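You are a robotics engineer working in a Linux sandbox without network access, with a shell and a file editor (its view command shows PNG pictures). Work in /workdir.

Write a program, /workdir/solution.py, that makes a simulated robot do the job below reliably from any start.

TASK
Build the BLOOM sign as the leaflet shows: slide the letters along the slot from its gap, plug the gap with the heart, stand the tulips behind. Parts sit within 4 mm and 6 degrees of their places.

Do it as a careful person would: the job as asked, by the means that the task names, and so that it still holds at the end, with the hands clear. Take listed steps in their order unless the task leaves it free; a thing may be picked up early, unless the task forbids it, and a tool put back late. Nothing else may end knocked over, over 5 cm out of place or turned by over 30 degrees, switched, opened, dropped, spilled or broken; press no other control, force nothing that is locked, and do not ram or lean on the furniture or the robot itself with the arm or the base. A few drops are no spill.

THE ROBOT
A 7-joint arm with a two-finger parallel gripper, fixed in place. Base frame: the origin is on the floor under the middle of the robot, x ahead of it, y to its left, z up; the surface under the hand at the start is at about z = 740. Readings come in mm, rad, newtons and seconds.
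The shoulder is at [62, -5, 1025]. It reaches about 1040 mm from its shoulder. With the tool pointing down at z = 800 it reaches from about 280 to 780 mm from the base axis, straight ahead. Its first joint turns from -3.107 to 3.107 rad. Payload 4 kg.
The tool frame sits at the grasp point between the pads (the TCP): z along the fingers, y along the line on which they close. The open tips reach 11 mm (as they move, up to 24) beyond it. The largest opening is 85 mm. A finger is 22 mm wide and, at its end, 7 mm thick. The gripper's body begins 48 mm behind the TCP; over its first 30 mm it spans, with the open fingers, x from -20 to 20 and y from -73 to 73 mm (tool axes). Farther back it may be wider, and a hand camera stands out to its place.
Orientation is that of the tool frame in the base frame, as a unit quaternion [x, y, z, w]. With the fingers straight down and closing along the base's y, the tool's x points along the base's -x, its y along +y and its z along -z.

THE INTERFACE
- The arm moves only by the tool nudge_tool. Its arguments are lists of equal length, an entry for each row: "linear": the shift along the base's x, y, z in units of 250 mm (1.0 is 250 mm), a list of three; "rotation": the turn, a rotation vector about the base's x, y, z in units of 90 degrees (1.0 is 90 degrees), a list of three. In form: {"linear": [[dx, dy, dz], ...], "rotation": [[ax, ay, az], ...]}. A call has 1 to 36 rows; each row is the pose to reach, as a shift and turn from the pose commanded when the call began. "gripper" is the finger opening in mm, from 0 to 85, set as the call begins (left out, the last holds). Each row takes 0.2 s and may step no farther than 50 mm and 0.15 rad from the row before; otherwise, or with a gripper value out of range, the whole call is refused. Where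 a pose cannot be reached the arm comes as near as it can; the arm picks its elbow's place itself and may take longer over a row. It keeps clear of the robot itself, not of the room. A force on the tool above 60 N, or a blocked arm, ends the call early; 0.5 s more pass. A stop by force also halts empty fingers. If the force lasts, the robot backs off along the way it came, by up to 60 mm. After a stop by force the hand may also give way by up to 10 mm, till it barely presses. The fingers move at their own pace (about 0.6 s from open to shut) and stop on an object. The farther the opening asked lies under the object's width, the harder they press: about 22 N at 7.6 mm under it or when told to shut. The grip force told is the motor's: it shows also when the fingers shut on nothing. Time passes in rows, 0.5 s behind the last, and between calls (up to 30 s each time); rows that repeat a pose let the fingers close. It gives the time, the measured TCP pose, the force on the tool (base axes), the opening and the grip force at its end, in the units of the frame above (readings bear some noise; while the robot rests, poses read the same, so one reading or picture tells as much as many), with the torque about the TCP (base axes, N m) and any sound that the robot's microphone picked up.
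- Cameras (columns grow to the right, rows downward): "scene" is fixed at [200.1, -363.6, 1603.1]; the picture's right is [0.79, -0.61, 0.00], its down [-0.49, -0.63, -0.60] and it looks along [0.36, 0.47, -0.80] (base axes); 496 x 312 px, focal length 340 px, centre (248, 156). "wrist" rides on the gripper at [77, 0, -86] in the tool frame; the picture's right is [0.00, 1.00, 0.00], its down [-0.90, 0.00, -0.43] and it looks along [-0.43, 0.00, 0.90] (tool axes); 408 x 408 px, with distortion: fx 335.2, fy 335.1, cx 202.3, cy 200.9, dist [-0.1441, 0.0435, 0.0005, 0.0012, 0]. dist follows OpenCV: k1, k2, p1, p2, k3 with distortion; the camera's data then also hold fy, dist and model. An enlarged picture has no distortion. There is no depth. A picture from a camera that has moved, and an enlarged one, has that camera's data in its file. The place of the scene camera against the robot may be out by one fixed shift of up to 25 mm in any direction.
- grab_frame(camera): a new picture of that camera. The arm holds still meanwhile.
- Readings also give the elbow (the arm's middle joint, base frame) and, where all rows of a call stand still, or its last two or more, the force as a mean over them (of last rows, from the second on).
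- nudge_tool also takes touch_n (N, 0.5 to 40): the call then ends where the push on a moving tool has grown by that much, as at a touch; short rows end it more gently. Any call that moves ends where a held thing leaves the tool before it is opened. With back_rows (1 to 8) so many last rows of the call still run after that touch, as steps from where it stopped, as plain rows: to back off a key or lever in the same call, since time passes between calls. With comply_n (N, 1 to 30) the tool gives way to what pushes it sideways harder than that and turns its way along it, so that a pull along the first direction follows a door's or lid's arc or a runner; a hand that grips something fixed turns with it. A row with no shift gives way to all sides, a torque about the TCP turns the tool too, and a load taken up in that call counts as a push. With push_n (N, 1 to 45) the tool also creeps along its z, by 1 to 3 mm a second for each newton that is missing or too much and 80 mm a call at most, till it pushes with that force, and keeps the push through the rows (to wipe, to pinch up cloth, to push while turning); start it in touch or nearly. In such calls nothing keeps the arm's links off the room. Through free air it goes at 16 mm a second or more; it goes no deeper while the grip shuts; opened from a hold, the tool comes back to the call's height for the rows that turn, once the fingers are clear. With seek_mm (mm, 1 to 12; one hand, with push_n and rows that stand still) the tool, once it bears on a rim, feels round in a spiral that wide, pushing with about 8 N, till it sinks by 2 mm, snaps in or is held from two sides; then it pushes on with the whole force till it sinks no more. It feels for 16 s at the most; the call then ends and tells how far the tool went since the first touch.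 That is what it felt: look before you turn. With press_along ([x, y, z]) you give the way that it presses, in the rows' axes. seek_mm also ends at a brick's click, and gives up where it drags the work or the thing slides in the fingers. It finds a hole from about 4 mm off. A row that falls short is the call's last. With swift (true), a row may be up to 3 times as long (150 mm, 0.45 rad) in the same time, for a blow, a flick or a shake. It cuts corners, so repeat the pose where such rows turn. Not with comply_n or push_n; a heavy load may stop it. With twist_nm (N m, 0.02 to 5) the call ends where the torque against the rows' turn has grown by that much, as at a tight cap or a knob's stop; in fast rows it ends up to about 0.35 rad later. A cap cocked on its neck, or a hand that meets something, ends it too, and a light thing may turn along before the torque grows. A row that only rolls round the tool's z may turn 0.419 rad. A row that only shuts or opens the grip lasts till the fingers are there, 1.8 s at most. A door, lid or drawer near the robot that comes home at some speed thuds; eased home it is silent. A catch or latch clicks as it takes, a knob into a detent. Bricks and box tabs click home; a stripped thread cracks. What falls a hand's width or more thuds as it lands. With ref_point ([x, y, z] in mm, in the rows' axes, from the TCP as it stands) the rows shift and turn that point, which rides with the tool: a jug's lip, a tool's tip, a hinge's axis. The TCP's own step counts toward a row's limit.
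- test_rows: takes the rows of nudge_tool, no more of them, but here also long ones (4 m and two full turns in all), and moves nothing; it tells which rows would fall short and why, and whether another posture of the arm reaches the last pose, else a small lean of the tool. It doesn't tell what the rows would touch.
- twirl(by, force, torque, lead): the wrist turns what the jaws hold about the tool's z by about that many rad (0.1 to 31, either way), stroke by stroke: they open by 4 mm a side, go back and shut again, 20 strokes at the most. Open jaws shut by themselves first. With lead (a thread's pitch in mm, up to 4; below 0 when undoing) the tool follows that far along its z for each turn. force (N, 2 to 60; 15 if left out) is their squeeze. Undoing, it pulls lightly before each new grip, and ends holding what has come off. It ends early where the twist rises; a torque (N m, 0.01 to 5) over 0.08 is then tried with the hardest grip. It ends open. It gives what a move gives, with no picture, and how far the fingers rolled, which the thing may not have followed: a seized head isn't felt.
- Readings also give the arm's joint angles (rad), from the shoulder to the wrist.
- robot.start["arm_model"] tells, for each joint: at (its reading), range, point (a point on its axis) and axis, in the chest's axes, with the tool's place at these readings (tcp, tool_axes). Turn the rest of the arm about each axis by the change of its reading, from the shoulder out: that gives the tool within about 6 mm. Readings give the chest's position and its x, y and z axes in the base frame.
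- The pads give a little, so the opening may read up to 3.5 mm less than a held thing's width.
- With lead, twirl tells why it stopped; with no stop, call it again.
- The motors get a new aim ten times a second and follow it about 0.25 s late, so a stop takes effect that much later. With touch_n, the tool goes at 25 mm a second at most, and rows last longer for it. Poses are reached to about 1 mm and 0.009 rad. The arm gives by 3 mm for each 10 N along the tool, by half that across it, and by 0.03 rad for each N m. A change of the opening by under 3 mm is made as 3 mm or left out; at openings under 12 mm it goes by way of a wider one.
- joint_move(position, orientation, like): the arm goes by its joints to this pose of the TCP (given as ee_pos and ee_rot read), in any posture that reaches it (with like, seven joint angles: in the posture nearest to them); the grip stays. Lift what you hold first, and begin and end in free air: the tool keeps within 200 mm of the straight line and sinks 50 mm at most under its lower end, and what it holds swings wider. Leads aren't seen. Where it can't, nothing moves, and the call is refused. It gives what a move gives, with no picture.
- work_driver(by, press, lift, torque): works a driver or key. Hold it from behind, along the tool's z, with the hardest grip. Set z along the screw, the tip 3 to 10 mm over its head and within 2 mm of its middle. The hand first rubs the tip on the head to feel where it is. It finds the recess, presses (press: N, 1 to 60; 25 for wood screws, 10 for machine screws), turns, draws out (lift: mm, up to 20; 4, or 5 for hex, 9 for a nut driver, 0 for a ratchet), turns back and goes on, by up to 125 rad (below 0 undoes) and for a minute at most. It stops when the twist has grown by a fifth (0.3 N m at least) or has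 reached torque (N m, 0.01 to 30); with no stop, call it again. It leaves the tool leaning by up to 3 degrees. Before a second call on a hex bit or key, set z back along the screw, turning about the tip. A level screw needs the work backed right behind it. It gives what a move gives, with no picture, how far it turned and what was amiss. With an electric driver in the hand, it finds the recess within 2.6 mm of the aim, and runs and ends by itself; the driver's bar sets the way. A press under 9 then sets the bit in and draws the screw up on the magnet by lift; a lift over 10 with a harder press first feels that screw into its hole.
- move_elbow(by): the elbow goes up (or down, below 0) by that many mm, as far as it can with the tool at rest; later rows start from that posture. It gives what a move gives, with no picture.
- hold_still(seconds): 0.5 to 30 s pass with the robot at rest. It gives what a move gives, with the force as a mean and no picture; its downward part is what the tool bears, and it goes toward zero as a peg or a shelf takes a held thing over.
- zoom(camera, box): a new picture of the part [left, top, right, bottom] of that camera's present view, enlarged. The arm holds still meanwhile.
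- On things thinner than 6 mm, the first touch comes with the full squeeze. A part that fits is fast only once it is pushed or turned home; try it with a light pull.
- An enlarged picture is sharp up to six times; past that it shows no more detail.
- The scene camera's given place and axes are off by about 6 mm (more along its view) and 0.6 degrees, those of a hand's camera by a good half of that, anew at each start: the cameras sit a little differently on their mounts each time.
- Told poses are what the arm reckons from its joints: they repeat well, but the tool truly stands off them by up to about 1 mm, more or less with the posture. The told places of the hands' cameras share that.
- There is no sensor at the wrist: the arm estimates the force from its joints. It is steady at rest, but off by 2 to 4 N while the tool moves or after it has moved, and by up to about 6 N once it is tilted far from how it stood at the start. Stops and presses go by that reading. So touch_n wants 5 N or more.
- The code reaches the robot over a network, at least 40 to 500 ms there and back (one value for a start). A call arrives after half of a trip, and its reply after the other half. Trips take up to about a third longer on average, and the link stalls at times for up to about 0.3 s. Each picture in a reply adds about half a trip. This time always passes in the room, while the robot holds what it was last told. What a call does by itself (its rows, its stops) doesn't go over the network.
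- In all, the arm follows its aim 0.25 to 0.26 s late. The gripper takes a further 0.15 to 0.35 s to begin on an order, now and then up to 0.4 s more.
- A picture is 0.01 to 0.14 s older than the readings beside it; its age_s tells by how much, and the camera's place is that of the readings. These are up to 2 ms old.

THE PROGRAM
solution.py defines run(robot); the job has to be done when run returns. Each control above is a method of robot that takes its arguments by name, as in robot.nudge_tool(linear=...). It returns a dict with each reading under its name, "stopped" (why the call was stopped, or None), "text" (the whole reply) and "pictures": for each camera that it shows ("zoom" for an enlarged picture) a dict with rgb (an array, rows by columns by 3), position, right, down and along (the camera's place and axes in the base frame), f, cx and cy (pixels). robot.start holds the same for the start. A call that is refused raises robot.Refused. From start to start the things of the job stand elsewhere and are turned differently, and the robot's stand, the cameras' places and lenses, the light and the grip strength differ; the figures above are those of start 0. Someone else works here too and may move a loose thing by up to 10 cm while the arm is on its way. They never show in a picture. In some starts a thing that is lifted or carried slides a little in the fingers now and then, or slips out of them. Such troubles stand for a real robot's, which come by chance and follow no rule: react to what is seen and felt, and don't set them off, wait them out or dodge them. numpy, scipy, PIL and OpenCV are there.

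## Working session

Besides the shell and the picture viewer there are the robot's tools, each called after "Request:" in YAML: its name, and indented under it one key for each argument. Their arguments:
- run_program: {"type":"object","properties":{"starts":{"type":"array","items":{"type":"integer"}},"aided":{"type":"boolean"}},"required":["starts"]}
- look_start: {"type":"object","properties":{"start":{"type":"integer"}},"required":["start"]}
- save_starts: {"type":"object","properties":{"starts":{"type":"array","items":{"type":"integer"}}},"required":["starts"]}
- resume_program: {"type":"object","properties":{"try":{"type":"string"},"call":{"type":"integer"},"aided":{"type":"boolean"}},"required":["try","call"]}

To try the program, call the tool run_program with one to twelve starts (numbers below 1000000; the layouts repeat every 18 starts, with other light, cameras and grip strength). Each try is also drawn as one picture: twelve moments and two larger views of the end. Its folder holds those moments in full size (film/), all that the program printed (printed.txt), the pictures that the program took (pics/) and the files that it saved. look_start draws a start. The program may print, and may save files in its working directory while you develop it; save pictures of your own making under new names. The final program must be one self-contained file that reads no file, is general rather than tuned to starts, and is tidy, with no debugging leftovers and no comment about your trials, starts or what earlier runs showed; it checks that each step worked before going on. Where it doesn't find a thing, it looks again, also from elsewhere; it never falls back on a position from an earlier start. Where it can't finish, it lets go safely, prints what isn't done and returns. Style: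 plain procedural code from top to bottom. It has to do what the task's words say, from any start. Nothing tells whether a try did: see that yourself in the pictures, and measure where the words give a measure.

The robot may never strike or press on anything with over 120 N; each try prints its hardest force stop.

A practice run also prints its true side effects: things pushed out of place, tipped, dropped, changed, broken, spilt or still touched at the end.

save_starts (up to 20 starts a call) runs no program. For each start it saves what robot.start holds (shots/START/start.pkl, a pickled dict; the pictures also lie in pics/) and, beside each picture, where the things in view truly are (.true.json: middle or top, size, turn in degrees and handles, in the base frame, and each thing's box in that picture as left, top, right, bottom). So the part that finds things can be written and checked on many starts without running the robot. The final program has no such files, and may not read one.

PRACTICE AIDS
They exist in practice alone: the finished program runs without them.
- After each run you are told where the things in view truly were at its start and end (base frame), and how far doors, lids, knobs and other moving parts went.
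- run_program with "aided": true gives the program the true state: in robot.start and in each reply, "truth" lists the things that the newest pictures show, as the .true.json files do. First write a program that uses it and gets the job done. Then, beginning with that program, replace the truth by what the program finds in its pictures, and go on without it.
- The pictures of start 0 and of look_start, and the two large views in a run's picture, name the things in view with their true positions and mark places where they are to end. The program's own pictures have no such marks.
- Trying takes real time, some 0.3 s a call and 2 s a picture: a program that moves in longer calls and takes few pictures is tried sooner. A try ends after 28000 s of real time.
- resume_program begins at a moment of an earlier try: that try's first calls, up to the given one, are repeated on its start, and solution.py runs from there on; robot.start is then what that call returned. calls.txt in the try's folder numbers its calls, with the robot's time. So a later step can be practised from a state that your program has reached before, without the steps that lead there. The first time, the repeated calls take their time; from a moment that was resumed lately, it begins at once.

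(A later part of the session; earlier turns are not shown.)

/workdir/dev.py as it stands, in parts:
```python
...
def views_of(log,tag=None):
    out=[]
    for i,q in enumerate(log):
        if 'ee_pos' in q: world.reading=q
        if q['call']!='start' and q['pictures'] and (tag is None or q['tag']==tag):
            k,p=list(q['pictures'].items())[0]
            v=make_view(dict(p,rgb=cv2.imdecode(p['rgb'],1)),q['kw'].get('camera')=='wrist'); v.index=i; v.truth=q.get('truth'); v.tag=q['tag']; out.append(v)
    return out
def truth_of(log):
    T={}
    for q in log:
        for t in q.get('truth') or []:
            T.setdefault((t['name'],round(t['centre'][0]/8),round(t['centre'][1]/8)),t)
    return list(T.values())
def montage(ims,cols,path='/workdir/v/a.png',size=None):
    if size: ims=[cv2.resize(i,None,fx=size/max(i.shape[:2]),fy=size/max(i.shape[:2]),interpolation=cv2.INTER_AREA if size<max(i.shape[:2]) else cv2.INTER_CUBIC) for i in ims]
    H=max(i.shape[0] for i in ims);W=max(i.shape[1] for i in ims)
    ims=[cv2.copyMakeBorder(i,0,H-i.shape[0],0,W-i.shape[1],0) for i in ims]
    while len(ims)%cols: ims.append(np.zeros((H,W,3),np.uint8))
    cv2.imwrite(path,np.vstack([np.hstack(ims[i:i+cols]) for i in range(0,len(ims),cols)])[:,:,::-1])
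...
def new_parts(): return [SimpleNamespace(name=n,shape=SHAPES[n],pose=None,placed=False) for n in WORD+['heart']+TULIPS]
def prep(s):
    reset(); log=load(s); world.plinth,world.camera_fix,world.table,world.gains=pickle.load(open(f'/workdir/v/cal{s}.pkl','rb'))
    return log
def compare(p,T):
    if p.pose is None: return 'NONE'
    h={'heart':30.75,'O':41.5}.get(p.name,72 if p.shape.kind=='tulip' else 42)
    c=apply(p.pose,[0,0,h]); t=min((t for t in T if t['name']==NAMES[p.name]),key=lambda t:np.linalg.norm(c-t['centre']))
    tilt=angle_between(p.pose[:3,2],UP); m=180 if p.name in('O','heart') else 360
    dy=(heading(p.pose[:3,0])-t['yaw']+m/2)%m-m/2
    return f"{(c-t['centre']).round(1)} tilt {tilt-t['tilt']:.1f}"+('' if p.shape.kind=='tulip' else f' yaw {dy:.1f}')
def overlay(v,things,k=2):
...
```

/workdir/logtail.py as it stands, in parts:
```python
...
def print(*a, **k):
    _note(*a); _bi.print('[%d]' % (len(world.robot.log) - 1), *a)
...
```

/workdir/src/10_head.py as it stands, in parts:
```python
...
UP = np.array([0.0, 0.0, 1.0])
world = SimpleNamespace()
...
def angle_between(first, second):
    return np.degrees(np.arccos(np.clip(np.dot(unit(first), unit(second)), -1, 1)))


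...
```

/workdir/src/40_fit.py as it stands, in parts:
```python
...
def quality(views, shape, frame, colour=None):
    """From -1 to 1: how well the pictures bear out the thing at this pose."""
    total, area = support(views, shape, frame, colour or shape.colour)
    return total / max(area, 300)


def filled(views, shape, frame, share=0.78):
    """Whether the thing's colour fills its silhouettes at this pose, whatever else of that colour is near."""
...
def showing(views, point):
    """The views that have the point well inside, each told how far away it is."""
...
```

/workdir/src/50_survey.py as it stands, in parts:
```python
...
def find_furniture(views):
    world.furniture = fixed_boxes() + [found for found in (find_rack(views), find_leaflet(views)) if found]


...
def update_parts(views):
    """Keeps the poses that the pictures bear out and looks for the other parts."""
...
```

```bash
cd /workdir; cat src/60_plan.py src/70_act.py
```

```text
# ---------------------------------------------------------------- choosing grips

def make_grip(point, axes, depth, width, spare, cost, final=False):
    """A grip in the part's frame, with the fingertips `depth` beyond the point. `final` ones suit the plinth."""
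    tips = FINGERTIP + finger_advance(width)
    return SimpleNamespace(tool=pose(point + axes[:, 2] * (depth - tips), axes), point=np.array(point, float),
                           width=width, opening=min(width + 2 * spare, 85), cost=cost, final=final)


def block_grips(shape):
    """By the faces, or by the ends of the foot, which serves to stand a fallen one up."""
    grips = []
    point = np.array([-8.0 if shape.kind == "L" else 0.0, 0, 42 if shape.kind == "heart" else 50])
    for side in (0, 180):
        for tilt in (0, 12, -12, 24, -24, 36, -36, 50, -50, 70, -70, 90, -90):
            axes = turn("YZ", tilt, side) @ POINT_DOWN
            grips += [make_grip(point, axes, 16, THICKNESS, spare, abs(tilt) / 8 + (12 - spare) / 3, abs(tilt) < 40)
                      for spare in (12, 7)]
        for tilt in (40, -40, 50, -50, 70, -70, 94, -94, 135, -135, 180):
            axes = turn("XZ", tilt, side + 90) @ POINT_DOWN
            grips += [make_grip(np.array([0, 0, 12.0]), axes, depth, shape.length, 7, 6 - depth / 2)
                      for depth in (2, 7)]
    return grips


def tulip_grips():
    """By the head with the stem in view of the camera, or across it to lay it elsewhere."""
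    head = np.array([0, 0, HEAD_AT])
    grips = [make_grip(head, tool_axes(0, -tilt), depth, 31, spare, abs(tilt - 24) / 10 + (15 - depth) / 6
                       + (9 - spare) / 3, True) for tilt in (16, 24, 31, 38) for depth in (15, 7) for spare in (9, 5)]
    for side in (0, 180):
        for tilt in (60, 72, 84, 96, 108):
            axes, cost = tool_axes(0, -tilt) @ turn("z", side), abs(tilt - 84) / 12
            grips += [make_grip(head, axes, 9, 31, spare, cost + (9 - spare) / 3) for spare in (8, 4)]
            for height in (82, 68, 54, 40, 26):
                grips += [make_grip(np.array([0, 0, height]), axes, 1 + height / 14, 8, spare,
                                    cost + (82 - height) / 16 + (9 - spare) / 3) for spare in (9, 5)]
    return grips


def grips_of(shape):
    return tulip_grips() if shape.kind == "tulip" else block_grips(shape)


def upturned(frame):
    """A tulip's pose, rolled about its stem so that its x points as far up as it can."""
    side = unit(np.cross(frame[:3, 2], UP + (1e-6, 0, 0)))
    return pose(frame[:3, 3], np.column_stack([np.cross(side, frame[:3, 2]), side, frame[:3, 2]]))


def rolls(frame, step=10):
    return np.array([frame @ pose(axes=turn("z", roll)) for roll in range(0, 360, step)])


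def effort(tools, grip, boxes):
    """How awkward it is to grip or let go at each of these tool poses; infinite where it can't be done."""
    cost = np.full(len(tools), np.inf)
    backed = tools @ pose((0, 0, -HOVER))
    able = np.flatnonzero((tools[:, 2, 2] < -0.55) & reachable(tools) & reachable(backed)
                          & reachable(shifted(tools, 30 * UP)))
    shut, spread = hand_balls(grip.width), hand_balls(grip.opening)
    able = able[(ball_centres(tools[able], shut)[..., 2] - shut[:, 3]).min(1) > world.table + 1.5]
    if len(able):
        tools = tools[able]
        boxes = [b for b in boxes if distance_to([b], tools[:, :3, 3]).min() < 330]
        sweep = [(tools @ pose((0, 0, -back)), spread) for back in (0, 20, 50)]
        sweep += [(shifted(tools, rise * UP), shut) for rise in (0, 35)]
        free = np.min([clearance(poses, balls + np.outer(balls[:, 3] > 5, (0, 0, 0, 2)), boxes)
                       for poses, balls in sweep], axis=0)
        stretch, _, roll = posture(tools)
        strain = np.maximum(stretch - 690, 0) / 20 + np.maximum(np.abs(roll) - 2.2, 0) * 2 + 2 * (1 + tools[:, 2, 2])
        cost[able] = np.where(free > 0.5, 0.1 * np.maximum(10 - free, 0) ** 2 + strain, np.inf)
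    return cost


def in_sight(eyes, target, boxes):
    """Whether the straight lines from the eyes to the target pass all the boxes."""
    lines = target + (eyes[:, None] - target) * np.linspace(0.15, 1, 30)[:, None]
    return distance_to(boxes, lines).min(1) > 4


def cheapest(tools, costs):
    return costs.min(), tools[costs.argmin()]


def pick_up_option(part, grip, boxes):
    """The cost and the tool pose for taking a part with this grip."""
    if part.shape.kind == "tulip":
        tools = rolls(upturned(part.pose)) @ grip.tool
        return cheapest(tools, effort(tools, grip, boxes) + grip.cost + 12 * np.abs(tools[:, 2, 1]))
    leans = np.array([0, 5, -5, 10, -10, 15, -15] if grip.final else [0])
    tools = np.array([part.pose @ turned_about(grip.point, turn("x", lean)) @ grip.tool for lean in leans])
    return cheapest(tools, effort(tools, grip, boxes) + grip.cost + np.abs(leans) / 2)


def put_in_option(part, home, grip, boxes):
    """The cost and the tool pose for putting a part into the plinth with this grip."""
    if not grip.final:
        return np.inf, None
    if part.shape.kind == "tulip":
        tools = rolls(world.plinth @ home, 5) @ grip.tool
        eyes = tools[:, :3, :3] @ CAMERA_AT + tools[:, :3, 3] + HOLE_DEPTH * UP
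        seen = in_sight(eyes, apply(world.plinth @ home, HOLE_DEPTH * UP), boxes)
        return cheapest(tools, effort(tools, grip, boxes) + np.where(seen, 0, np.inf))
    facings = rolls(pose(), 180 if part.name in ("O", "heart") else 360)
    at_gap, at_end = (world.plinth @ frame @ facings @ grip.tool for frame in (GAP, home))
    hidden = (part.name == "heart") * (at_gap[:, :3, 0] @ world.plinth[:3, 0] < 0)
    return cheapest(at_gap, np.maximum(effort(at_gap, grip, boxes), effort(at_end, grip, boxes)) + 2 * hidden)


def parking_places(shape, rests, boxes):
    """Poses on the bare table before the plinth where the part may be set down for a new grip."""
    disc = np.array([[turn("z", angle)[0] * radius for angle in range(0, 360, 30)] for radius in (20, 50, 75)])
    spots = [apply(world.plinth, (x, y, -PLINTH_SIZE[2])) for y in (-125, -165) for x in range(-280, 281, 70)]
    spots = [spot for spot in spots if agreement(world.overview, "table", spot + disc)[0].mean() > 0.6]
    spots.sort(key=lambda spot: np.linalg.norm(spot - world.plinth[:3, 3]) - 3 * min(distance_to(boxes, spot), 110))
    frames = []
    for spot in spots[:5]:
        for axes in (turn("z", yaw) @ rest for rest in rests for yaw in range(0, 360, 30)):
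            middle = axes @ (shape.middle - shape.points.mean(0))
            frames.append(resting(shape, axes, spot + middle, world.table))
    return np.array([frame for frame in frames if clearance([frame], shape.balls, boxes)[0] > 18]).reshape(-1, 4, 4)


def plan(part, home):
    """The first move of the cheapest way to the part's home, straight or by way of new grips on the table."""
    boxes, grips = things(part), grips_of(part.shape)
    take_costs, takes = zip(*[pick_up_option(part, grip, boxes) for grip in grips])
    put_costs, puts = zip(*[put_in_option(part, home, grip, boxes) for grip in grips])
    grip_costs, onward = np.array([grip.cost for grip in grips]), np.array(put_costs)
    i = np.argmin(onward + take_costs)
    best = SimpleNamespace(cost=onward[i] + take_costs[i], grip=grips[i], take=takes[i], put=puts[i], parks=False)
    places = parking_places(part.shape, part.shape.rests[:3], boxes) if best.cost > REGRIP_COST else []
    if len(places):
        table = np.array([effort(places @ grip.tool, grip, boxes) for grip in grips])
        for _ in range(2):
            via = table + (table + (onward + grip_costs)[:, None]).min(0) + REGRIP_COST
            onward = via.min(1)
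            i = np.argmin(onward + take_costs)
            if onward[i] + take_costs[i] < best.cost:
                best = SimpleNamespace(cost=onward[i] + take_costs[i], grip=grips[i], take=takes[i],
                                       put=places[via[i].argmin()] @ grips[i].tool, parks=True)
    return best


# ---------------------------------------------------------------- handling the parts

def holding():
    return world.held is not None and world.reading["gripper_width"] > 3.5


def check_hold():
    if not holding():
        raise Setback(f"the {world.held.name} has left the fingers")


def held_pose():
    return tool_pose() @ world.in_hand


def ways_of(part):
    if part.shape.kind == "tulip":
        return tulip_ways(part.pose)
    return SLIDING if part.pose[2, 2] > 0.9999 else FREELY


def between_pads(frame, grip):
    """A part's pose in the tool frame once the pads have squared and centred it."""
    point = apply(frame, grip.point)
    if grip.width < 2 * HEAD_RADIUS - 4 or grip.width > 2 * HEAD_RADIUS + 4:
        frame = turned_about(point, spin(spin_between(frame[:3, :3] @ grip.tool[:3, 1], np.eye(3)[1]))) @ frame
    return shifted(frame, (0, -point[1], 0))


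def take_hold(part, grip, tool, views):
    """Goes over the part, sees that it is still there, comes down and shuts the fingers."""
    if part.shape.kind == "tulip":
        part.pose = tool @ np.linalg.inv(grip.tool)
    travel(tool @ pose((0, 0, -HOVER)), grip.opening)
    view = look()
    hide_others([view], part)
    before, views = part.pose, showing(views + [view], centre_of(part))
    after = refine(views, part.shape, before, ways_of(part), 1.0)[1]
    alone = refine([view], top_only(part.shape), after, SLIDING[:2], 3.0, 0.3)[1]
    if not filled([view], part.shape, after) or np.linalg.norm(alone[:3, 3] - after[:3, 3]) > 4:
        raise Setback(f"the {part.name} has been moved")
    part.pose, tool = after, after @ np.linalg.inv(before) @ tool
    move(tool @ pose((0, 0, -HOVER + 15)))
    if not move(tool, 20, touch_n=10):
        raise Setback(f"the hand met something on its way to the {part.name}")
    move_by(0.6 * (tool - tool_pose())[:3, 3])
    if not -5 < set_fingers(0) - grip.width < 3:
        set_fingers(grip.opening)
        raise Setback(f"the {part.name} is not rightly between the fingers")
    world.held, world.grip = part, grip
    world.in_hand = between_pads(np.linalg.inv(tool_pose()) @ part.pose, grip)


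def lift():
    rose = move_by(35 * UP, 15, touch_n=15)
    check_hold()
    if not rose:
        raise Setback(f"the {world.held.name} does not come up")


def sight_load():
    """Measures in a picture how far the held part has slid or turned between the pads."""
    shape, view, tool = world.held.shape, look(), tool_pose()
    red, green, _ = cv2.split(view.rgb * world.gains)
    view.masks["pale"] = ((green > 0.8 * red) & (red > 0.95 * green) & (red > 70)).astype(np.float32)
    view.free[:], view.range = 1, 120.0
    hide_others([view], world.held)
    across, pads = tool[:3, 1], apply(tool @ np.linalg.inv(world.grip.tool), world.grip.point)
    down = unit(across * across[2] - UP)

    def fit(angles, ways):
        frames = [shifted(turned_about(pads, spin(across * np.radians(angle))) @ held_pose(), slide * down)
                  for angle in angles for slide in (0, 8, 16, 24)]
        return refine([view], shape, max(frames, key=lambda frame: score([view], shape, frame)), ways, 3, 0.1, pads)

    slides, is_tulip = shifts_along(across, down), shape.kind == "tulip"
    turns = turns_about(across, np.cross(across, held_pose()[:3, 2])) if is_tulip else turns_about(across)
    slid, turned = fit([0], slides), fit(range(0, 360, 8), np.vstack([slides, turns]))
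    frame = turned[1] if turned[0] > slid[0] * (1 if is_tulip else 1.025) else slid[1]
    world.in_hand = np.linalg.inv(tool) @ frame


def tool_for(frame):
    """The tool pose that has the held part at this pose."""
    return frame @ np.linalg.inv(world.in_hand)


def can_put(frame):
    return np.isfinite(effort(tool_for(frame)[None], world.grip, things())[0])


def hover_over(frame, height):
    """Carries the held part to so high over a pose, as it now lies in the fingers. Returns whether it can go there."""
    travel(shifted(tool_for(frame), height * UP))
    sight_load()
    if not can_put(frame):
        return False
    move(shifted(tool_for(frame), height * UP), 15)
    return True


def let_go():
    """Opens the fingers and draws them back."""
    world.held.pose, world.held = held_pose(), None
    set_fingers(world.grip.opening)
    move(tool_pose() @ pose((0, 0, -HOVER)), 25)


def set_down(frame):
    """Sets the held part on the table at this pose, or as it hangs if it has swung too far in the fingers."""
    hover_over(frame, world.table + load_reach() + 30 - tool_for(frame)[2, 3])
    hand = hand_balls(world.grip.width)
    hand_height = (ball_centres([tool_pose()], hand)[0, :, 2] - hand[:, 3]).min() - world.table
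    load_height = apply(held_pose(), world.held.shape.points)[:, 2].min() - world.table
    move_by(-min(load_height + 12, hand_height - 1.5) * UP, 8, touch_n=6)
    check_hold()
    let_go()


def lower_into(goal, depth):
    """Lowers the held part to the goal, which lies so deep in the plinth. Returns how far it stays short."""
    move(shifted(tool_for(goal), (depth + 9) * UP), 15)
    for height in np.linspace(6, 3, 8):
        move_by((goal[:3, 3] + (depth + height) * UP - held_pose()[:3, 3]) * (0.6, 0.6, 1))
        if np.linalg.norm((goal - held_pose())[:2, 3]) < 0.4:
            break
    move_by((goal[2, 3] - 6 - held_pose()[2, 3]) * UP, 5, touch_n=6)
    check_hold()
    return held_pose()[2, 3] - goal[2, 3]


def feel_into(goal, force):
    """Lets the arm feel for the opening from the rim. Returns how far the part stays short."""
    follow([tool_pose()], push_n=force, seek_mm=3.0, press_along=[0, 0, -1])
    check_hold()
    return held_pose()[2, 3] - goal[2, 3]


def sight_tip(view):
    """Measures where the held tulip's tip is, in an enlarged picture that has the plinth's wood behind it."""
    pixel, view.range = project(view, held_pose()[:3, 3])
    view.free = cv2.circle(0 * view.free, pixel.astype(int), int(10 * view.focal[0] / view.range), 1, -1)
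    red, green, _ = cv2.split(view.rgb * world.gains)
    view.masks = {"green": (green > 0.9 * red).astype(np.float32)}
    frame = refine([view], world.held.shape, held_pose(), tulip_ways(held_pose())[3:], 1.5, 0.05)[1]
    world.in_hand = np.linalg.inv(tool_pose()) @ frame


def drop_in(tool):
    """Takes the held letter or heart down through the gap to the floor of the slot."""
    goal = world.plinth @ GAP @ pose(axes=turn("z", 180 * (in_plinth(tool @ world.in_hand)[0, 0] < 0)))
    for _ in range(3):
        if not hover_over(goal, SLOT_DEPTH + 36):
            break
        if lower_into(goal, SLOT_DEPTH) < 7 or feel_into(goal, 14) < 7:
            return
        move_by(25 * UP, 15)
    raise Setback(f"the {world.held.name} does not go into the gap")


def slide_home(home):
    """Slides the held letter along the slot till it meets the end or the letter before it."""
    along = world.plinth[:3, 0]
    for _ in range(3):
        set_fingers(THICKNESS + 12)
        set_fingers(0)
        check_hold()
        left = in_plinth(held_pose())[0, 3] - home[0, 3]
        if left < 12 or move_by(-along * (left - 10), 20, touch_n=12):
            move_by(-along * (in_plinth(held_pose())[0, 3] - home[0, 3] + 8), 4, touch_n=7)
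            if in_plinth(held_pose())[0, 3] - home[0, 3] < 5:
                return
    raise Setback(f"the {world.held.name} sticks in the slot")


def plant(tool, home):
    """Stands the held tulip in its hole, steering the tip of its stem by the wrist camera."""
    home = home @ pose(axes=turn("z", heading(in_plinth(tool @ world.in_hand)[:3, 0])))

    def look_at_tip():
        return look_closely(np.array([held_pose()[:3, 3], apply(world.plinth @ home, HOLE_DEPTH * UP)]), 25)

    for _ in range(3):
        if not hover_over(world.plinth @ home, HOLE_DEPTH + 40):
            break
        move_by(-20 * UP, 15)
        view = look_at_tip()
        update_plinth([view])
        for _ in range(4):
            sight_tip(view)
            short = lower_into(world.plinth @ home, HOLE_DEPTH)
            if short < 4:
                return
            if short > HOLE_DEPTH - 4:
                world.in_hand = world.in_hand @ pose((0, 0, world.plinth[2, 3] - held_pose()[2, 3]))
            move_by((world.plinth[2, 3] + 4 - held_pose()[2, 3]) * UP)
            view = look_at_tip()
    raise Setback(f"the {world.held.name} tulip does not go into its hole")


def confirm(part, home):
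    """Sees from above that a part that was just let go stands at its home."""
    view = look()
    update_plinth([view])
    hide_others([view], part)
    shape, frame = top_only(part.shape), world.plinth @ home
    frame = pose(frame[:3, 3], frame[:3, :3] @ turn("z", 180 * (in_plinth(part.pose)[0, 0] < 0)))
    part.pose = refine(showing([view], apply(frame, shape.middle)), shape, frame, SLIDING[:2], 2.0)[1]
    limit = 7.0 if part.shape.kind == "tulip" else 3.0
    if not filled([view], shape, part.pose) or np.linalg.norm((part.pose - frame)[:3, 3]) > limit:
        raise Setback(f"the {part.name} does not stand at its place")
    part.pose, part.placed, part.home = frame, True, home


def at_home(part, home):
    """Whether a part's measured pose is that of its home."""
    frame = np.linalg.inv(home) @ in_plinth(part.pose)
    if part.shape.kind == "tulip":
        return np.linalg.norm(frame[:2, 3]) < 4 and abs(frame[2, 3]) < 3 and frame[2, 2] > 0.995
    facing = abs(frame[0, 0]) if part.name in ("O", "heart") else frame[0, 0]
    return np.linalg.norm(frame[:3, 3]) < 2.5 and facing > 0.995 and frame[2, 2] > 0.995


def in_slot(part):
    x, y, z = in_plinth(part.pose)[:3, 3]
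    return part.name in WORD and abs(x) < GAP_X + 8 and abs(y - SLOT_Y) < 4 and z < -SLOT_DEPTH / 2


def work_on(part, home, only_park=False):
    """One pick and place that brings a part to its home or nearer to it."""
    views = inspect(part)
    if views is None:
        return
    if at_home(part, home):
        part.placed, part.home = True, home
        return
    if in_slot(part):
        boxes = things(part)
        options = [(pick_up_option(part, grip, boxes), grip) for grip in grips_of(part.shape) if grip.final]
        (_, tool), grip = min(options, key=lambda option: option[0][0])
        take_hold(part, grip, tool, views)
    else:
        step = plan(part, home)
        if not np.isfinite(step.cost):
            raise Setback(f"no room to grip the {part.name}")
        if only_park and not step.parks:
            return
        take_hold(part, step.grip, step.take, views)
        lift()
        if step.parks:
            return set_down(step.put @ np.linalg.inv(step.grip.tool))
        if part.shape.kind == "tulip":
            plant(step.put, home)
        else:
            drop_in(step.put)
    if part.name in WORD:
        slide_home(home)
    let_go()
    confirm(part, home)
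```

```bash
cd /workdir; cat src/80_run.py hooks.py logtail.py mk.sh; ls runs
```

```text
# ---------------------------------------------------------------- the job

def open_places():
    return [(name, home) for name, home in HOMES if not any(part.placed and part.home is home for part in world.parts)]


def loose(name):
    parts = [part for part in world.parts if part.name == name and not part.placed and part.pose is not None]
    if not parts:
        raise Setback(f"the {name} is not seen")
    return parts


def free_hemmed_in_tulips():
    """Moves away those lying tulips that the finished letters would leave too little room to grip."""
    for name, home in HOMES[-len(TULIPS):]:
        for part in [part for part in world.parts if part.name == name and part.pose is not None]:
            if abs(part.pose[2, 2]) > 0.7 or world.parts[len(WORD)].placed:
                continue
            now, parts = plan(part, home), world.parts
            world.parts = [SimpleNamespace(shape=SHAPES[other], pose=world.plinth @ place)
                           for other, place in HOMES if other != name]
            later, world.parts = plan(part, home), parts
            if now.parks and now.cost + 3 < later.cost:
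                work_on(part, home, only_park=True)


def next_step():
    """The letters go in reading order, then the heart, then the tulips, the easiest first."""
    places = open_places()
    options = [(part, home) for name, home in (places if places[0][0] in TULIPS else places[:1]) for part in loose(name)]
    if len(options) > 1:
        options.sort(key=lambda option: -100 if in_slot(option[0]) else plan(*option).cost)
    work_on(*options[0])


def free_the_hand():
    """Sets down what the hand holds, or just draws the hand back from the things."""
    if holding() and in_slot(SimpleNamespace(name=world.held.name, pose=held_pose())):
        let_go()
    elif holding():
        move_by(40 * UP, 15, touch_n=15)
        boxes, shape = things(), world.held.shape
        for rests in (shape.rests[:3], [turn("y", -65)], [held_pose()[:3, :3]]):
            places = parking_places(shape, rests, boxes)
            costs = effort(tool_for(places), world.grip, boxes)
            if np.isfinite(costs).any():
                return set_down(places[costs.argmin()])
        raise Setback(f"no place to set the {world.held.name} down")
    else:
        world.held = None
        if tool_pose()[2, 3] < world.table + TULIP_LENGTH + 30:
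            set_fingers(max(world.reading["gripper_width"], 24))
            move(tool_pose() @ pose((0, 0, -HOVER)), 25)


def start_world(robot):
    joints = np.array(robot.start["arm_model"]["point"])
    world.robot, world.reading = robot, robot.start
    world.shoulder = np.array(robot.start["chest position"]) + (joints[0, 0], joints[0, 1], joints[1, 2])
    world.table, world.camera_fix, world.held, world.overview = TABLE_GUESS, np.eye(4), None, None
    world.parts = [SimpleNamespace(name=name, shape=SHAPES[name], pose=None, placed=False) for name, _ in HOMES]


def check_sign():
    """Withdraws the hand and sees that every part is still in its place."""
    view = look_from_above(bearing(world.plinth[:3, 3]), 450, 33)
    for part in world.parts:
        part.placed = filled([view], part.shape, part.pose, 0.6)
    if open_places():
        raise Setback("the sign is not whole")


def build():
    """Looks over the table and does what is left of the job."""
    free_the_hand()
    raise_elbow()
    take_stock(survey_pictures(bearing(world.plinth[:3, 3])) if world.overview else find_sign())
    free_hemmed_in_tulips()
    for _ in range(4 * len(HOMES)):
        if not open_places():
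            return check_sign()
        next_step()
    raise Setback("the work does not get on")


def run(robot):
    start_world(robot)
    for _ in range(ROUNDS):
        try:
            build()
            print("The sign is built.")
            return
        except (Setback, robot.Refused) as setback:
            print("Setback:", setback)
    try:
        free_the_hand()
    except (Setback, robot.Refused) as setback:
        print("Setback:", setback)
    print("Not done:", ", ".join(name for name, _ in open_places()) or "the last check")




# ---- development hooks
import time as _tm
_NAMES={'B':'sign letter b','L':'sign letter l','O':'sign letter o','M':'sign letter m','heart':'heart block','red':'red wooden tulip','yellow':'yellow wooden tulip','purple':'purple wooden tulip'}
def _cmp(p,frame=None):
    frame=p.pose if frame is None else frame
    T=[t for q in world.robot.log[-3:] for t in q.get('truth') or [] if t['name']==_NAMES[p.name]][::-1]
    if frame is None or not T: return ''
    h={'heart':30.75,'O':41.5}.get(p.name,72 if p.shape.kind=='tulip' else 42); c=apply(frame,[0,0,h])
    T=[t for t in world.robot.log[-1].get('truth') or [] if t['name']==_NAMES[p.name]] or T
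    t=min(T,key=lambda t:np.linalg.norm(c-t['centre'])); m=180 if p.name in('O','heart') else 360
    return f"err{(c-t['centre']).round(1).tolist()} tilt {angle_between(frame[:3,2],UP):.1f}/{t['tilt']}"+('' if p.shape.kind=='tulip' else f" dyaw {(heading(frame[:3,0])-t['yaw']+m/2)%m-m/2:.1f}")
_notes=[]
def _note(*a): _notes.append(' '.join(str(x) for x in a))
def _hook(name,after):
    f=globals()[name]
    def g(*a,**k):
        old=getattr(world,'tag',''); world.tag=name; before=getattr(world,'in_hand',None); pl=getattr(world,'plinth',None)
        try: r=f(*a,**k)
        finally: world.tag=old
        world._before=before; world._pl=pl
        s=after(r,*a,**k)
        if s: _note(f'[{len(world.robot.log)-1}]',name,s)
        return r
    globals()[name]=g
_r=lambda x,n=1: np.round(x,n).tolist()
def _big(p,frame=None,lim=2.5):
    s=_cmp(p,frame)
    import re
    e=re.findall(r'-?\d+\.?\d*',s)
    return s if e and (max(abs(float(x)) for x in e[:3])>lim or abs(float(e[3])-float(e[4]))>2) else ''
_hook('inspect',lambda r,p: _big(p) and f"{p.name} {_cmp(p)}")
_hook('take_hold',lambda r,p,g,t,v: f"{p.name} w {world.reading['gripper_width']} s {g.point[2]:.0f} tilt {angle_between(t[:3,2],-UP):.0f}")
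_hook('lower_into',lambda r,g,d: abs(r)>1.5 and f"short {r:.1f} F {world.reading['force']}")
_hook('feel_into',lambda r,g,d: f"short {r:.1f}")
_hook('sight_load',lambda r: (_big(world.held,held_pose()) or np.abs(world.in_hand-world._before)[:3,3].max()>4) and f"{world.held.name} moved {_r((world.in_hand-world._before)[:3,3],1)} turned {np.degrees(Rotation.from_matrix(world.in_hand[:3,:3]@world._before[:3,:3].T).magnitude()):.0f} {_cmp(world.held,held_pose())}")
_hook('sight_tip',lambda r,v: np.abs(world.in_hand-world._before)[:3,3].max()>3 and f"moved {_r((world.in_hand-world._before)[:3,3],1)} {_cmp(world.held,held_pose())}")
_hook('slide_home',lambda r,h: np.abs(in_plinth(held_pose())[:3,3]-h[:3,3]).max()>2 and f"end {_r(in_plinth(held_pose())[:3,3]-h[:3,3])}")
_hook('confirm',lambda r,p,h: _big(p) and f"{p.name} {_cmp(p)}")
_hook('take_stock',lambda r,v: ' '.join(p.name+('*' if p.placed else '?' if p.pose is None else '') for p in world.parts))
_hook('survey_pictures',lambda r,*a: len(a)>1 and 'search')
_hook('set_down',lambda r,a: 'ok')


# ---- development logging
import pickle as _pk, time as _tm, traceback as _tb, builtins as _bi
def print(*a, **k):
    _note(*a); _bi.print('[%d]' % (len(world.robot.log) - 1), *a)
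class _Log:
    def __init__(s, robot):
        s._r = robot; s.start = robot.start; s.Refused = robot.Refused; s.log = []; s._keep('start', {}, robot.start)
    def _keep(s, name, kw, r):
        q = dict(r); q['call'] = name; q['kw'] = kw; q['tag'] = getattr(world, 'tag', '')
        q['pictures'] = {k: dict(p, rgb=cv2.imencode('.png', p['rgb'])[1]) for k, p in r.get('pictures', {}).items()}
        s.log.append(q)
    def __getattr__(s, name):
        f = getattr(s._r, name)
        def call(**kw):
            r = f(**kw); s._keep(name, kw, r); tag = getattr(world, 'tag', '')
            st = r.get('stopped') or ('SHORT' if 'out of reach' in r.get('text', '') and name != 'move_elbow' else '')
            if st and not ('as was asked' in st and tag in ('lower_into', 'slide_home', 'set_down')) and tag != 'feel_into':
                print(tag, st[:70], r['ee_pos'])
            if 'heard' in r.get('text', ''): print(tag, r.get('heard'))
            return r
        return call
_run = run
def run(robot):
    log = _Log(robot); t = _tm.time(); c = _tm.process_time()
    try:
        _run(log)
    except Exception:
        print(_tb.format_exc()[-500:])
    last = {t['name']: t for q in log.log for t in q.get('truth') or []}
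    print('rims', sum('lower_into' in n for n in _notes), 'parks', sum('set_down' in n and 'ok' in n for n in _notes), 'tilts', [last[_NAMES[n]]['tilt'] for n in TULIPS if _NAMES[n] in last], 'real', round(_tm.time() - t))
    open('notes.txt', 'w').write('\n'.join(_notes) + '\n')
    _pk.dump(log.log, open('log.pkl', 'wb'))
cat src/*.py hooks.py logtail.py > solution.py && python -m py_compile solution.py && python -m pyflakes solution.py 2>/dev/null | head
002_start1
003_start10
004_start16
005_start7
006_start10
008_start12
008_start3
009_start0
009_start1
009_start2
009_start3
009_start4
009_start5
009_start6
009_start7
009_start8
010_start10
010_start11
010_start12
010_start13
010_start14
010_start15
010_start16
010_start17
010_start9
011_start10
012_start10
012_start2
012_start4
013_start10
013_start12
013_start2
013_start7
014_start0
014_start1
014_start15
014_start16
014_start3
014_start5
014_start6
014_start9
```

```bash
cd /workdir; cat > t27.py <<'EOF'
from dev import *
import re
for s in map(int,sys.argv[1:]):
    log=prep(s); V=views_of(log,'survey'); T=truth_of(log); t=time.time()
    out=[]
    find_furniture(V)
    world.parts=new_parts(); update_parts(V)
    for p in world.parts:
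        c=compare(p,T); x=np.abs([float(a) for a in re.findall(r'-?\d+\.\d*',c)] or [99])
        sh=None
        if p.pose is not None:
            sh=next((x for x in np.arange(1,0,-.02) if filled(V,p.shape,p.pose,x)),0)
        out.append(f'{sh:.2f}' if sh is not None else 'None')
        if x.max()>3.5: out.append(f'| {p.name} {c}')
    print(s,*out,round(time.time()-t,1),flush=True)
EOF
(python t27.py 0 1 2 3 4 5 6 7 8 > /tmp/a.txt &  python t27.py 9 10 11 12 13 14 15 16 17 > /tmp/b.txt; wait); cat /tmp/a.txt /tmp/b.txt
```

```text
0 0.92 0.90 0.88 0.92 0.90 0.86 0.82 0.82 0.88 15.1
1 0.96 0.94 0.92 0.92 0.92 0.86 0.86 0.80 0.80 17.8
2 0.90 0.86 0.88 0.92 0.90 0.90 0.88 0.90 0.88 | purple [ 5.7  0.2 -1.7] tilt 4.2 16.5
3 0.96 0.90 0.90 0.86 0.88 0.86 0.90 0.90 0.88 17.9
4 0.90 0.88 0.92 0.90 0.90 0.88 0.88 0.94 0.84 20.1
5 0.90 0.86 0.86 0.92 0.90 0.92 0.92 0.92 0.88 16.0
6 0.90 0.90 0.90 0.88 0.90 0.90 0.86 0.94 0.84 21.4
7 0.94 0.70 | L [ 1.8  1.3 -8.6] tilt 0.1 yaw -0.7 0.94 0.90 0.92 0.78 0.84 0.88 0.88 58.6
8 0.92 0.88 0.90 0.92 0.92 0.90 0.84 | red [-1.8 -0.6  0.4] tilt 5.9 0.92 0.88 19.6
9 0.92 0.86 0.90 0.92 0.92 0.80 0.84 0.90 0.84 17.0
10 0.96 0.92 0.90 0.92 0.96 0.90 0.88 0.92 0.86 23.9
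11 0.94 0.90 0.92 0.90 0.92 0.86 0.88 0.88 0.86 16.5
12 0.90 0.88 0.88 0.88 0.88 0.84 0.88 0.90 0.84 22.5
13 0.90 0.86 0.90 0.88 0.88 | M [-1.2  0.4 -0. ] tilt 0.0 yaw -180.0 0.88 0.86 0.90 0.82 | purple [ 5.4  1.5 -1.7] tilt 4.6 18.0
14 0.94 0.92 0.88 0.90 0.90 0.86 0.88 0.92 0.88 12.9
15 0.94 0.86 0.88 0.92 0.92 0.86 0.84 | red [ 1.9 -1.5  2.2] tilt 7.2 0.92 0.86 11.7
16 0.88 0.90 | L [ 511.6 -132.9   21.6] tilt 155.0 yaw -98.4 0.84 0.92 0.90 0.92 0.92 0.90 0.86 27.2
17 0.90 0.88 0.90 0.90 0.88 0.88 0.92 0.94 0.86 19.8
```

```bash
cd /workdir; cat > t28.py <<'EOF'
from dev import *
import re
s=int(sys.argv[1]); log=prep(s); V=views_of(log,'survey'); T=truth_of(log)
find_furniture(V)
_ft=fit_thing
def fit_thing(views,shapes,seed):
    r=_ft(views,shapes,seed); sv=showing(views,seed)
    print(seed.round(),len(sv),[(s.kind,round(f[0]),round(quality(sv,s,f[1]),2),round(quality(sv,s,f[1],'pale'),2) if s.kind!='tulip' else '',round(angle_between(f[1][:3,2],UP))) for s,f in zip(shapes,r)])
    return r
world.parts=new_parts(); update_parts(V)
for p in world.parts: print(p.name,compare(p,T))
print([(t['name'],t['centre'],t['tilt']) for t in T if 'letter' in t['name']])
montage([overlay(v,[(p.shape,p.pose) for p in world.parts],1) for v in V],4)
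EOF
python t28.py 16
```

```text
B [-0.8 -1.1  0.3] tilt 0.0 yaw -0.2
L [ 511.6 -132.9   21.6] tilt 155.0 yaw -98.4
O [-0.4 -2.1  0.8] tilt 0.0 yaw 1.4
O [-0.2 -1.5  0.8] tilt 0.0 yaw -0.0
M [ 0.6 -0.3  0.3] tilt 0.0 yaw 1.4
heart [ 0.6 -0.5  0.1] tilt 0.0 yaw -0.5
red [-1.5 -0.3  0.7] tilt 0.9
yellow [-0.5 -2.2 -2.1] tilt -0.5
purple [ 0.4 -1.4  1.5] tilt -0.9
[('sign letter b', [466.0, -266.0, 782.0], 0), ('sign letter l', [473.0, -65.0, 782.0], 0), ('sign letter o', [495.0, 480.0, 781.0], 0), ('sign letter o', [550.0, 377.0, 781.0], 0), ('sign letter m', [782.0, -121.0, 782.0], 0), ('lettering brush', [990.0, 20.0, 745.0], 0)]
```

View /workdir/v/a.png

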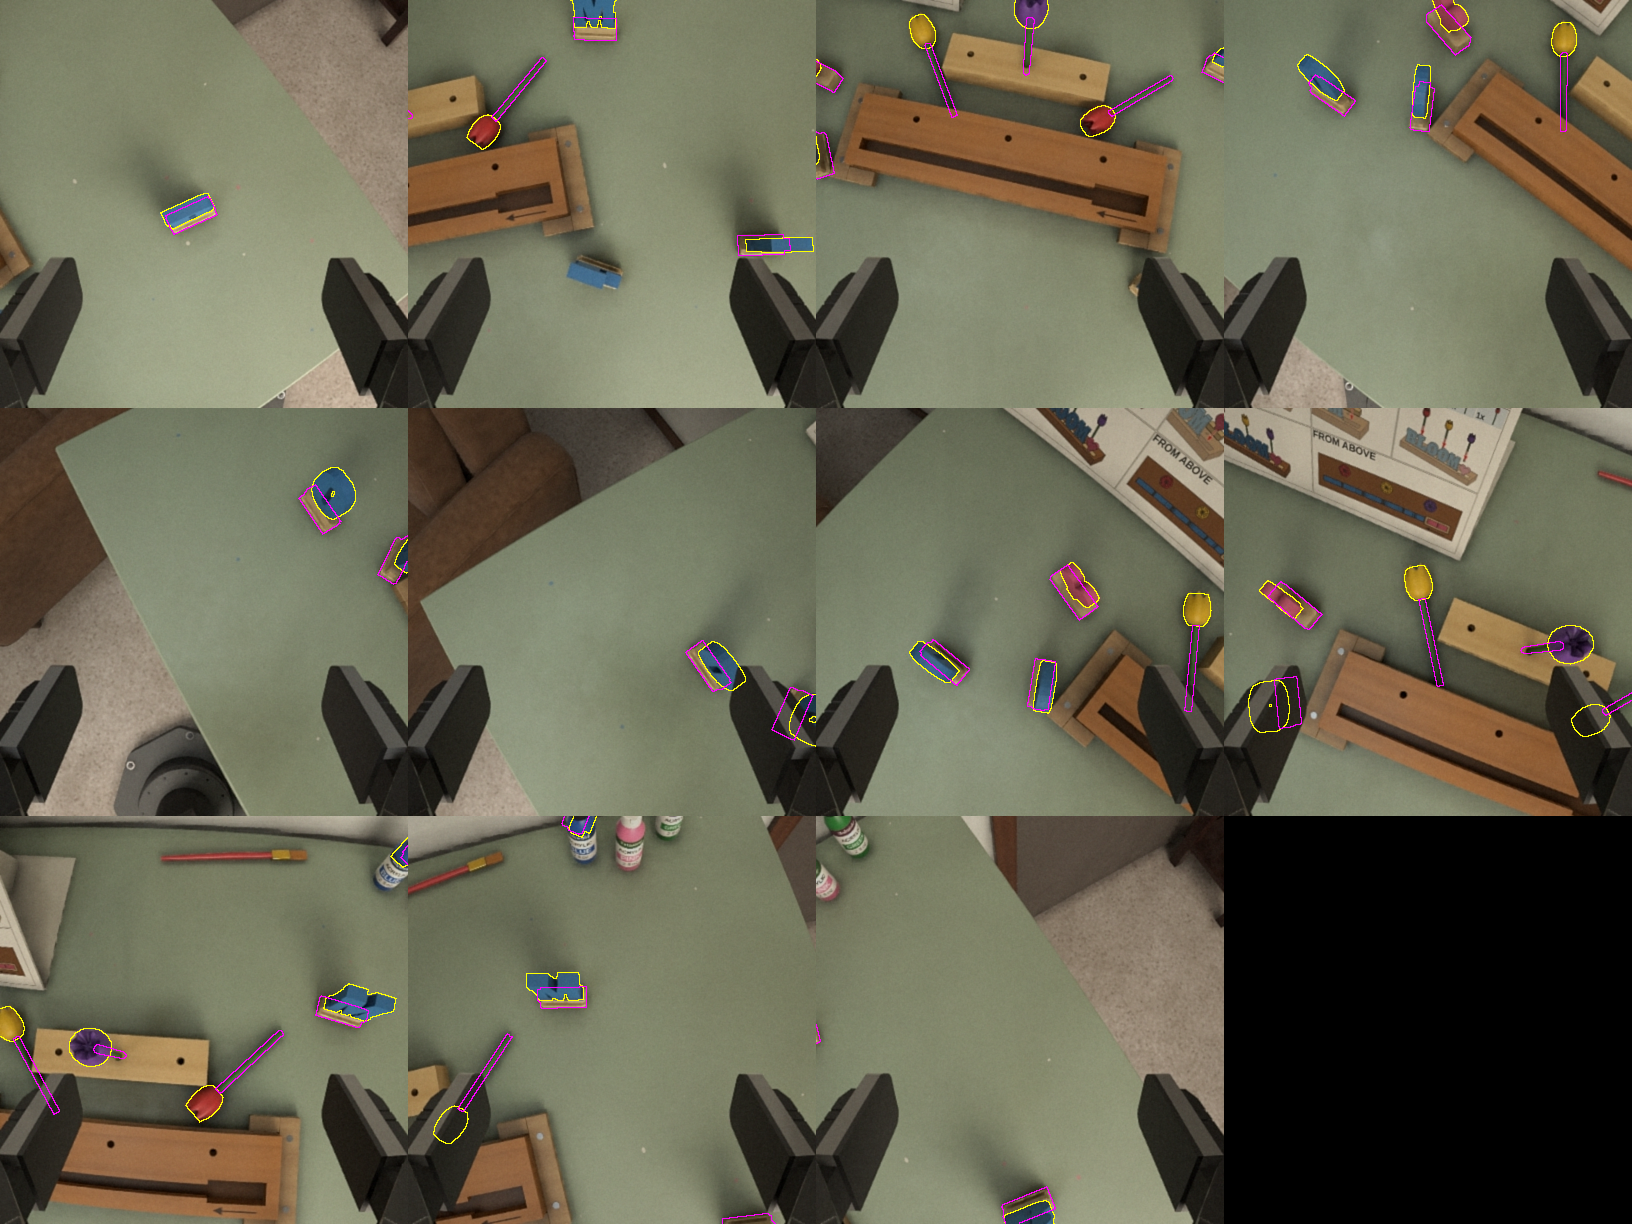

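```bash
cd /workdir; sed -i '1s/.*/exec(open("dev.py").read())/' t28.py; python t28.py 16; python t28.py 7
```

```text
[ 794. -131.  750.] 4 [('B', 5952, np.float64(0.8), np.float64(0.28), 0), ('L', 5280, np.float64(0.76), np.float64(0.27), 0), ('O', 5531, np.float64(0.82), np.float64(0.28), 0), ('M', 6080, np.float64(0.79), np.float64(0.28), 0)]
[ 782. -113.  798.] 3 [('B', 95, np.float64(-0.07), np.float64(0.22), 3), ('L', 80, np.float64(-0.07), np.float64(0.19), 6), ('O', 129, np.float64(-0.07), np.float64(0.22), 3), ('M', 99, np.float64(-0.07), np.float64(0.23), 3)]
[500. 487. 786.] 4 [('B', 4921, np.float64(0.65), np.float64(0.22), 0), ('L', 4651, np.float64(0.69), np.float64(0.19), 0), ('O', 5593, np.float64(0.83), np.float64(0.22), 0), ('M', 4428, np.float64(0.55), np.float64(0.22), 0)]
[ 464. -275.  786.] 3 [('B', 2462, np.float64(0.75), np.float64(0.06), 0), ('L', 2293, np.float64(0.74), np.float64(0.07), 0), ('O', 2444, np.float64(0.81), np.float64(0.07), 0), ('M', 2328, np.float64(0.68), np.float64(0.06), 0)]
[548. 373. 810.] 4 [('B', 1328, np.float64(0.53), np.float64(0.12), 0), ('L', 1301, np.float64(0.57), np.float64(0.1), 0), ('O', 1553, np.float64(0.72), np.float64(0.12), 0), ('M', 1135, np.float64(0.41), np.float64(0.12), 0)]
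[488. 463. 822.] 4 [('B', -381, np.float64(-0.15), np.float64(0.2), 4), ('L', -320, np.float64(-0.16), np.float64(0.22), 0), ('O', 71, np.float64(-0.08), np.float64(0.22), 2), ('M', -634, np.float64(-0.2), np.float64(0.21), 7)]
[ 974. -191.  798.] 2 [('B', 539, np.float64(0.7), 0.0, 155), ('L', 741, np.float64(0.79), np.float64(-0.19), 155), ('O', 745, np.float64(0.78), np.float64(-0.0), 172), ('M', 554, np.float64(0.78), 0.0, 160)]
[656. 415. 786.] 3 [('heart', 3299, np.float64(0.8), np.float64(0.33), 0)]
[668.  37. 750.] 5 [('tulip', 4793, np.float64(0.8), '', 85)]
[740. 283. 750.] 5 [('tulip', 6455, np.float64(0.77), '', 83)]
[716. 139. 870.] 3 [('tulip', 1696, np.float64(0.72), '', 1)]
B [-0.8 -1.1  0.3] tilt 0.0 yaw -0.2
L [ 511.6 -132.9   21.6] tilt 155.0 yaw -98.4
O [-0.4 -2.1  0.8] tilt 0.0 yaw 1.4
O [-0.2 -1.5  0.8] tilt 0.0 yaw -0.0
M [ 0.6 -0.3  0.3] tilt 0.0 yaw 1.4
heart [ 0.6 -0.5  0.1] tilt 0.0 yaw -0.5
red [-1.5 -0.3  0.7] tilt 0.9
yellow [-0.5 -2.2 -2.1] tilt -0.5
purple [ 0.4 -1.4  1.5] tilt -0.9
[('sign letter b', [466.0, -266.0, 782.0], 0), ('sign letter l', [473.0, -65.0, 782.0], 0), ('sign letter o', [495.0, 480.0, 781.0], 0), ('sign letter o', [550.0, 377.0, 781.0], 0), ('sign letter m', [782.0, -121.0, 782.0], 0), ('lettering brush', [990.0, 20.0, 745.0], 0)]
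[ 735. -290.  786.] 5 [('B', 7603, np.float64(0.85), np.float64(0.1), 0), ('L', 6809, np.float64(0.81), np.float64(0.11), 0), ('O', 6987, np.float64(0.85), np.float64(0.11), 0), ('M', 7761, np.float64(0.85), np.float64(0.1), 0)]
[627. 424. 774.] 4 [('B', 6252, np.float64(0.65), np.float64(0.27), 0), ('L', 5844, np.float64(0.7), np.float64(0.24), 0), ('O', 7227, np.float64(0.85), np.float64(0.27), 0), ('M', 5605, np.float64(0.55), np.float64(0.27), 0)]
[ 663. -314.  786.] 4 [('B', 6225, np.float64(0.82), np.float64(0.1), 0), ('L', 5371, np.float64(0.78), np.float64(0.1), 0), ('O', 5876, np.float64(0.87), np.float64(0.1), 0), ('M', 5866, np.float64(0.75), np.float64(0.1), 0)]
[507. 358. 798.] 4 [('B', 4085, np.float64(0.63), np.float64(0.21), 0), ('L', 3770, np.float64(0.65), np.float64(0.17), 0), ('O', 4635, np.float64(0.81), np.float64(0.21), 0), ('M', 3696, np.float64(0.55), np.float64(0.21), 0)]
[ 723. -266.  822.] 5 [('B', -53, np.float64(-0.05), np.float64(0.11), 4), ('L', -81, np.float64(-0.06), np.float64(0.11), 4), ('O', -49, np.float64(-0.05), np.float64(0.11), 4), ('M', -60, np.float64(-0.05), np.float64(0.1), 4)]
[ 747. -266.  750.] 5 [('B', -114, np.float64(-0.05), np.float64(0.11), 4), ('L', -122, np.float64(-0.06), np.float64(0.1), 5), ('O', -80, np.float64(-0.06), np.float64(0.11), 3), ('M', -1154, np.float64(-0.15), np.float64(-0.11), 15)]
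[609. 412. 822.] 4 [('B', -278, np.float64(-0.13), np.float64(0.24), 4), ('L', -82, np.float64(-0.11), np.float64(0.24), 6), ('O', 287, np.float64(-0.05), np.float64(0.26), 3), ('M', -556, np.float64(-0.17), np.float64(0.21), 7)]
[ 711. -296.  834.] 4 [('B', -18, np.float64(-0.04), np.float64(0.12), 5), ('L', -30, np.float64(-0.05), np.float64(0.12), 5), ('O', -14, np.float64(-0.05), np.float64(0.12), 5), ('M', -1319, np.float64(-0.24), np.float64(-0.04), 96)]
[ 687. -302.  750.] 5 [('B', -192, np.float64(-0.06), np.float64(0.11), 2), ('L', -256, np.float64(-0.08), np.float64(0.11), 3), ('O', -55, np.float64(-0.05), np.float64(0.12), 1), ('M', -543, np.float64(-0.1), np.float64(0.1), 3)]
[ 675. -296.  834.] 4 [('B', -138, np.float64(-0.06), np.float64(0.1), 3), ('L', -188, np.float64(-0.08), np.float64(0.11), 4), ('O', -54, np.float64(-0.05), np.float64(0.11), 2), ('M', -366, np.float64(-0.1), np.float64(0.1), 2)]
[ 711. -266.  882.] 1 [('B', -14, np.float64(-0.01), np.float64(-0.04), 13), ('L', -19, np.float64(-0.01), np.float64(-0.04), 8), ('O', -12, np.float64(-0.0), np.float64(-0.03), 13), ('M', -18, np.float64(-0.01), np.float64(-0.04), 13)]
[ 957. -278.  822.] 2 [('B', 132, np.float64(0.22), np.float64(-0.03), 96), ('L', 419, np.float64(0.35), 0.0, 139), ('O', 105, np.float64(0.17), np.float64(-0.66), 93), ('M', 402, np.float64(0.41), 0.0, 128)]
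[615. 448. 810.] 4 [('B', -266, np.float64(-0.12), np.float64(0.23), 4), ('L', -77, np.float64(-0.11), np.float64(0.24), 6), ('O', 316, np.float64(-0.05), np.float64(0.26), 2), ('M', -621, np.float64(-0.16), np.float64(0.2), 7)]
[ 465. -140.  750.] 3 [('B', 458, np.float64(0.35), np.float64(-0.13), 0), ('L', 474, np.float64(0.37), np.float64(-0.14), 0), ('O', 439, np.float64(0.36), np.float64(-0.15), 4), ('M', 414, np.float64(0.32), np.float64(-0.15), 2)]
[ 753. -206.  750.] 4 [('heart', -1037, np.float64(0.11), np.float64(-1.0), 108)]
[501.  34. 798.] 3 [('heart', 761, np.float64(0.52), np.float64(-0.12), 0)]
[513.  10. 762.] 3 [('heart', -691, np.float64(-0.23), np.float64(-0.14), 0)]
[975. -56. 750.] 3 [('heart', -856, np.float64(-0.63), np.float64(-1.0), 129)]
[ 981. -110.  750.] 2 [('heart', -445, np.float64(-0.08), np.float64(-0.65), 88)]
[501.  34. 906.] 1 [('heart', 2, np.float64(-0.04), np.float64(0.06), 3)]
[ 753. -200.  750.] 4 [('tulip', 4900, np.float64(0.67), '', 84)]
[771.  58. 750.] 4 [('tulip', 5176, np.float64(0.73), '', 84)]
[741. -50. 870.] 3 [('tulip', 2370, np.float64(0.77), '', 1)]
B [ 1.4  0.5 -0.4] tilt 0.0 yaw 0.6
L [ 1.8  1.3 -8.6] tilt 0.1 yaw -0.7
O [1.3 1.  0.1] tilt 0.0 yaw -1.1
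O [1.1 0.2 0.1] tilt 0.0 yaw 0.9
M [ 1.6 -0.1 -0.4] tilt 0.0 yaw 0.2
heart [ 2.1 -0.1 -0.7] tilt 0.0 yaw -0.5
red [ 1.2  0.1 -0.8] tilt 0.3
yellow [ 1.   0.9 -0.6] tilt 0.4
purple [2.9 0.3 0.2] tilt -0.8
[('sign letter b', [665.0, -313.0, 782.0], 0), ('sign letter l', [473.0, -132.0, 782.0], 0), ('sign letter o', [620.0, 423.0, 781.0], 0), ('sign letter o', [510.0, 357.0, 781.0], 0), ('sign letter m', [730.0, -280.0, 782.0], 0), ('lettering brush', [990.0, -80.0, 745.0], 0)]
```

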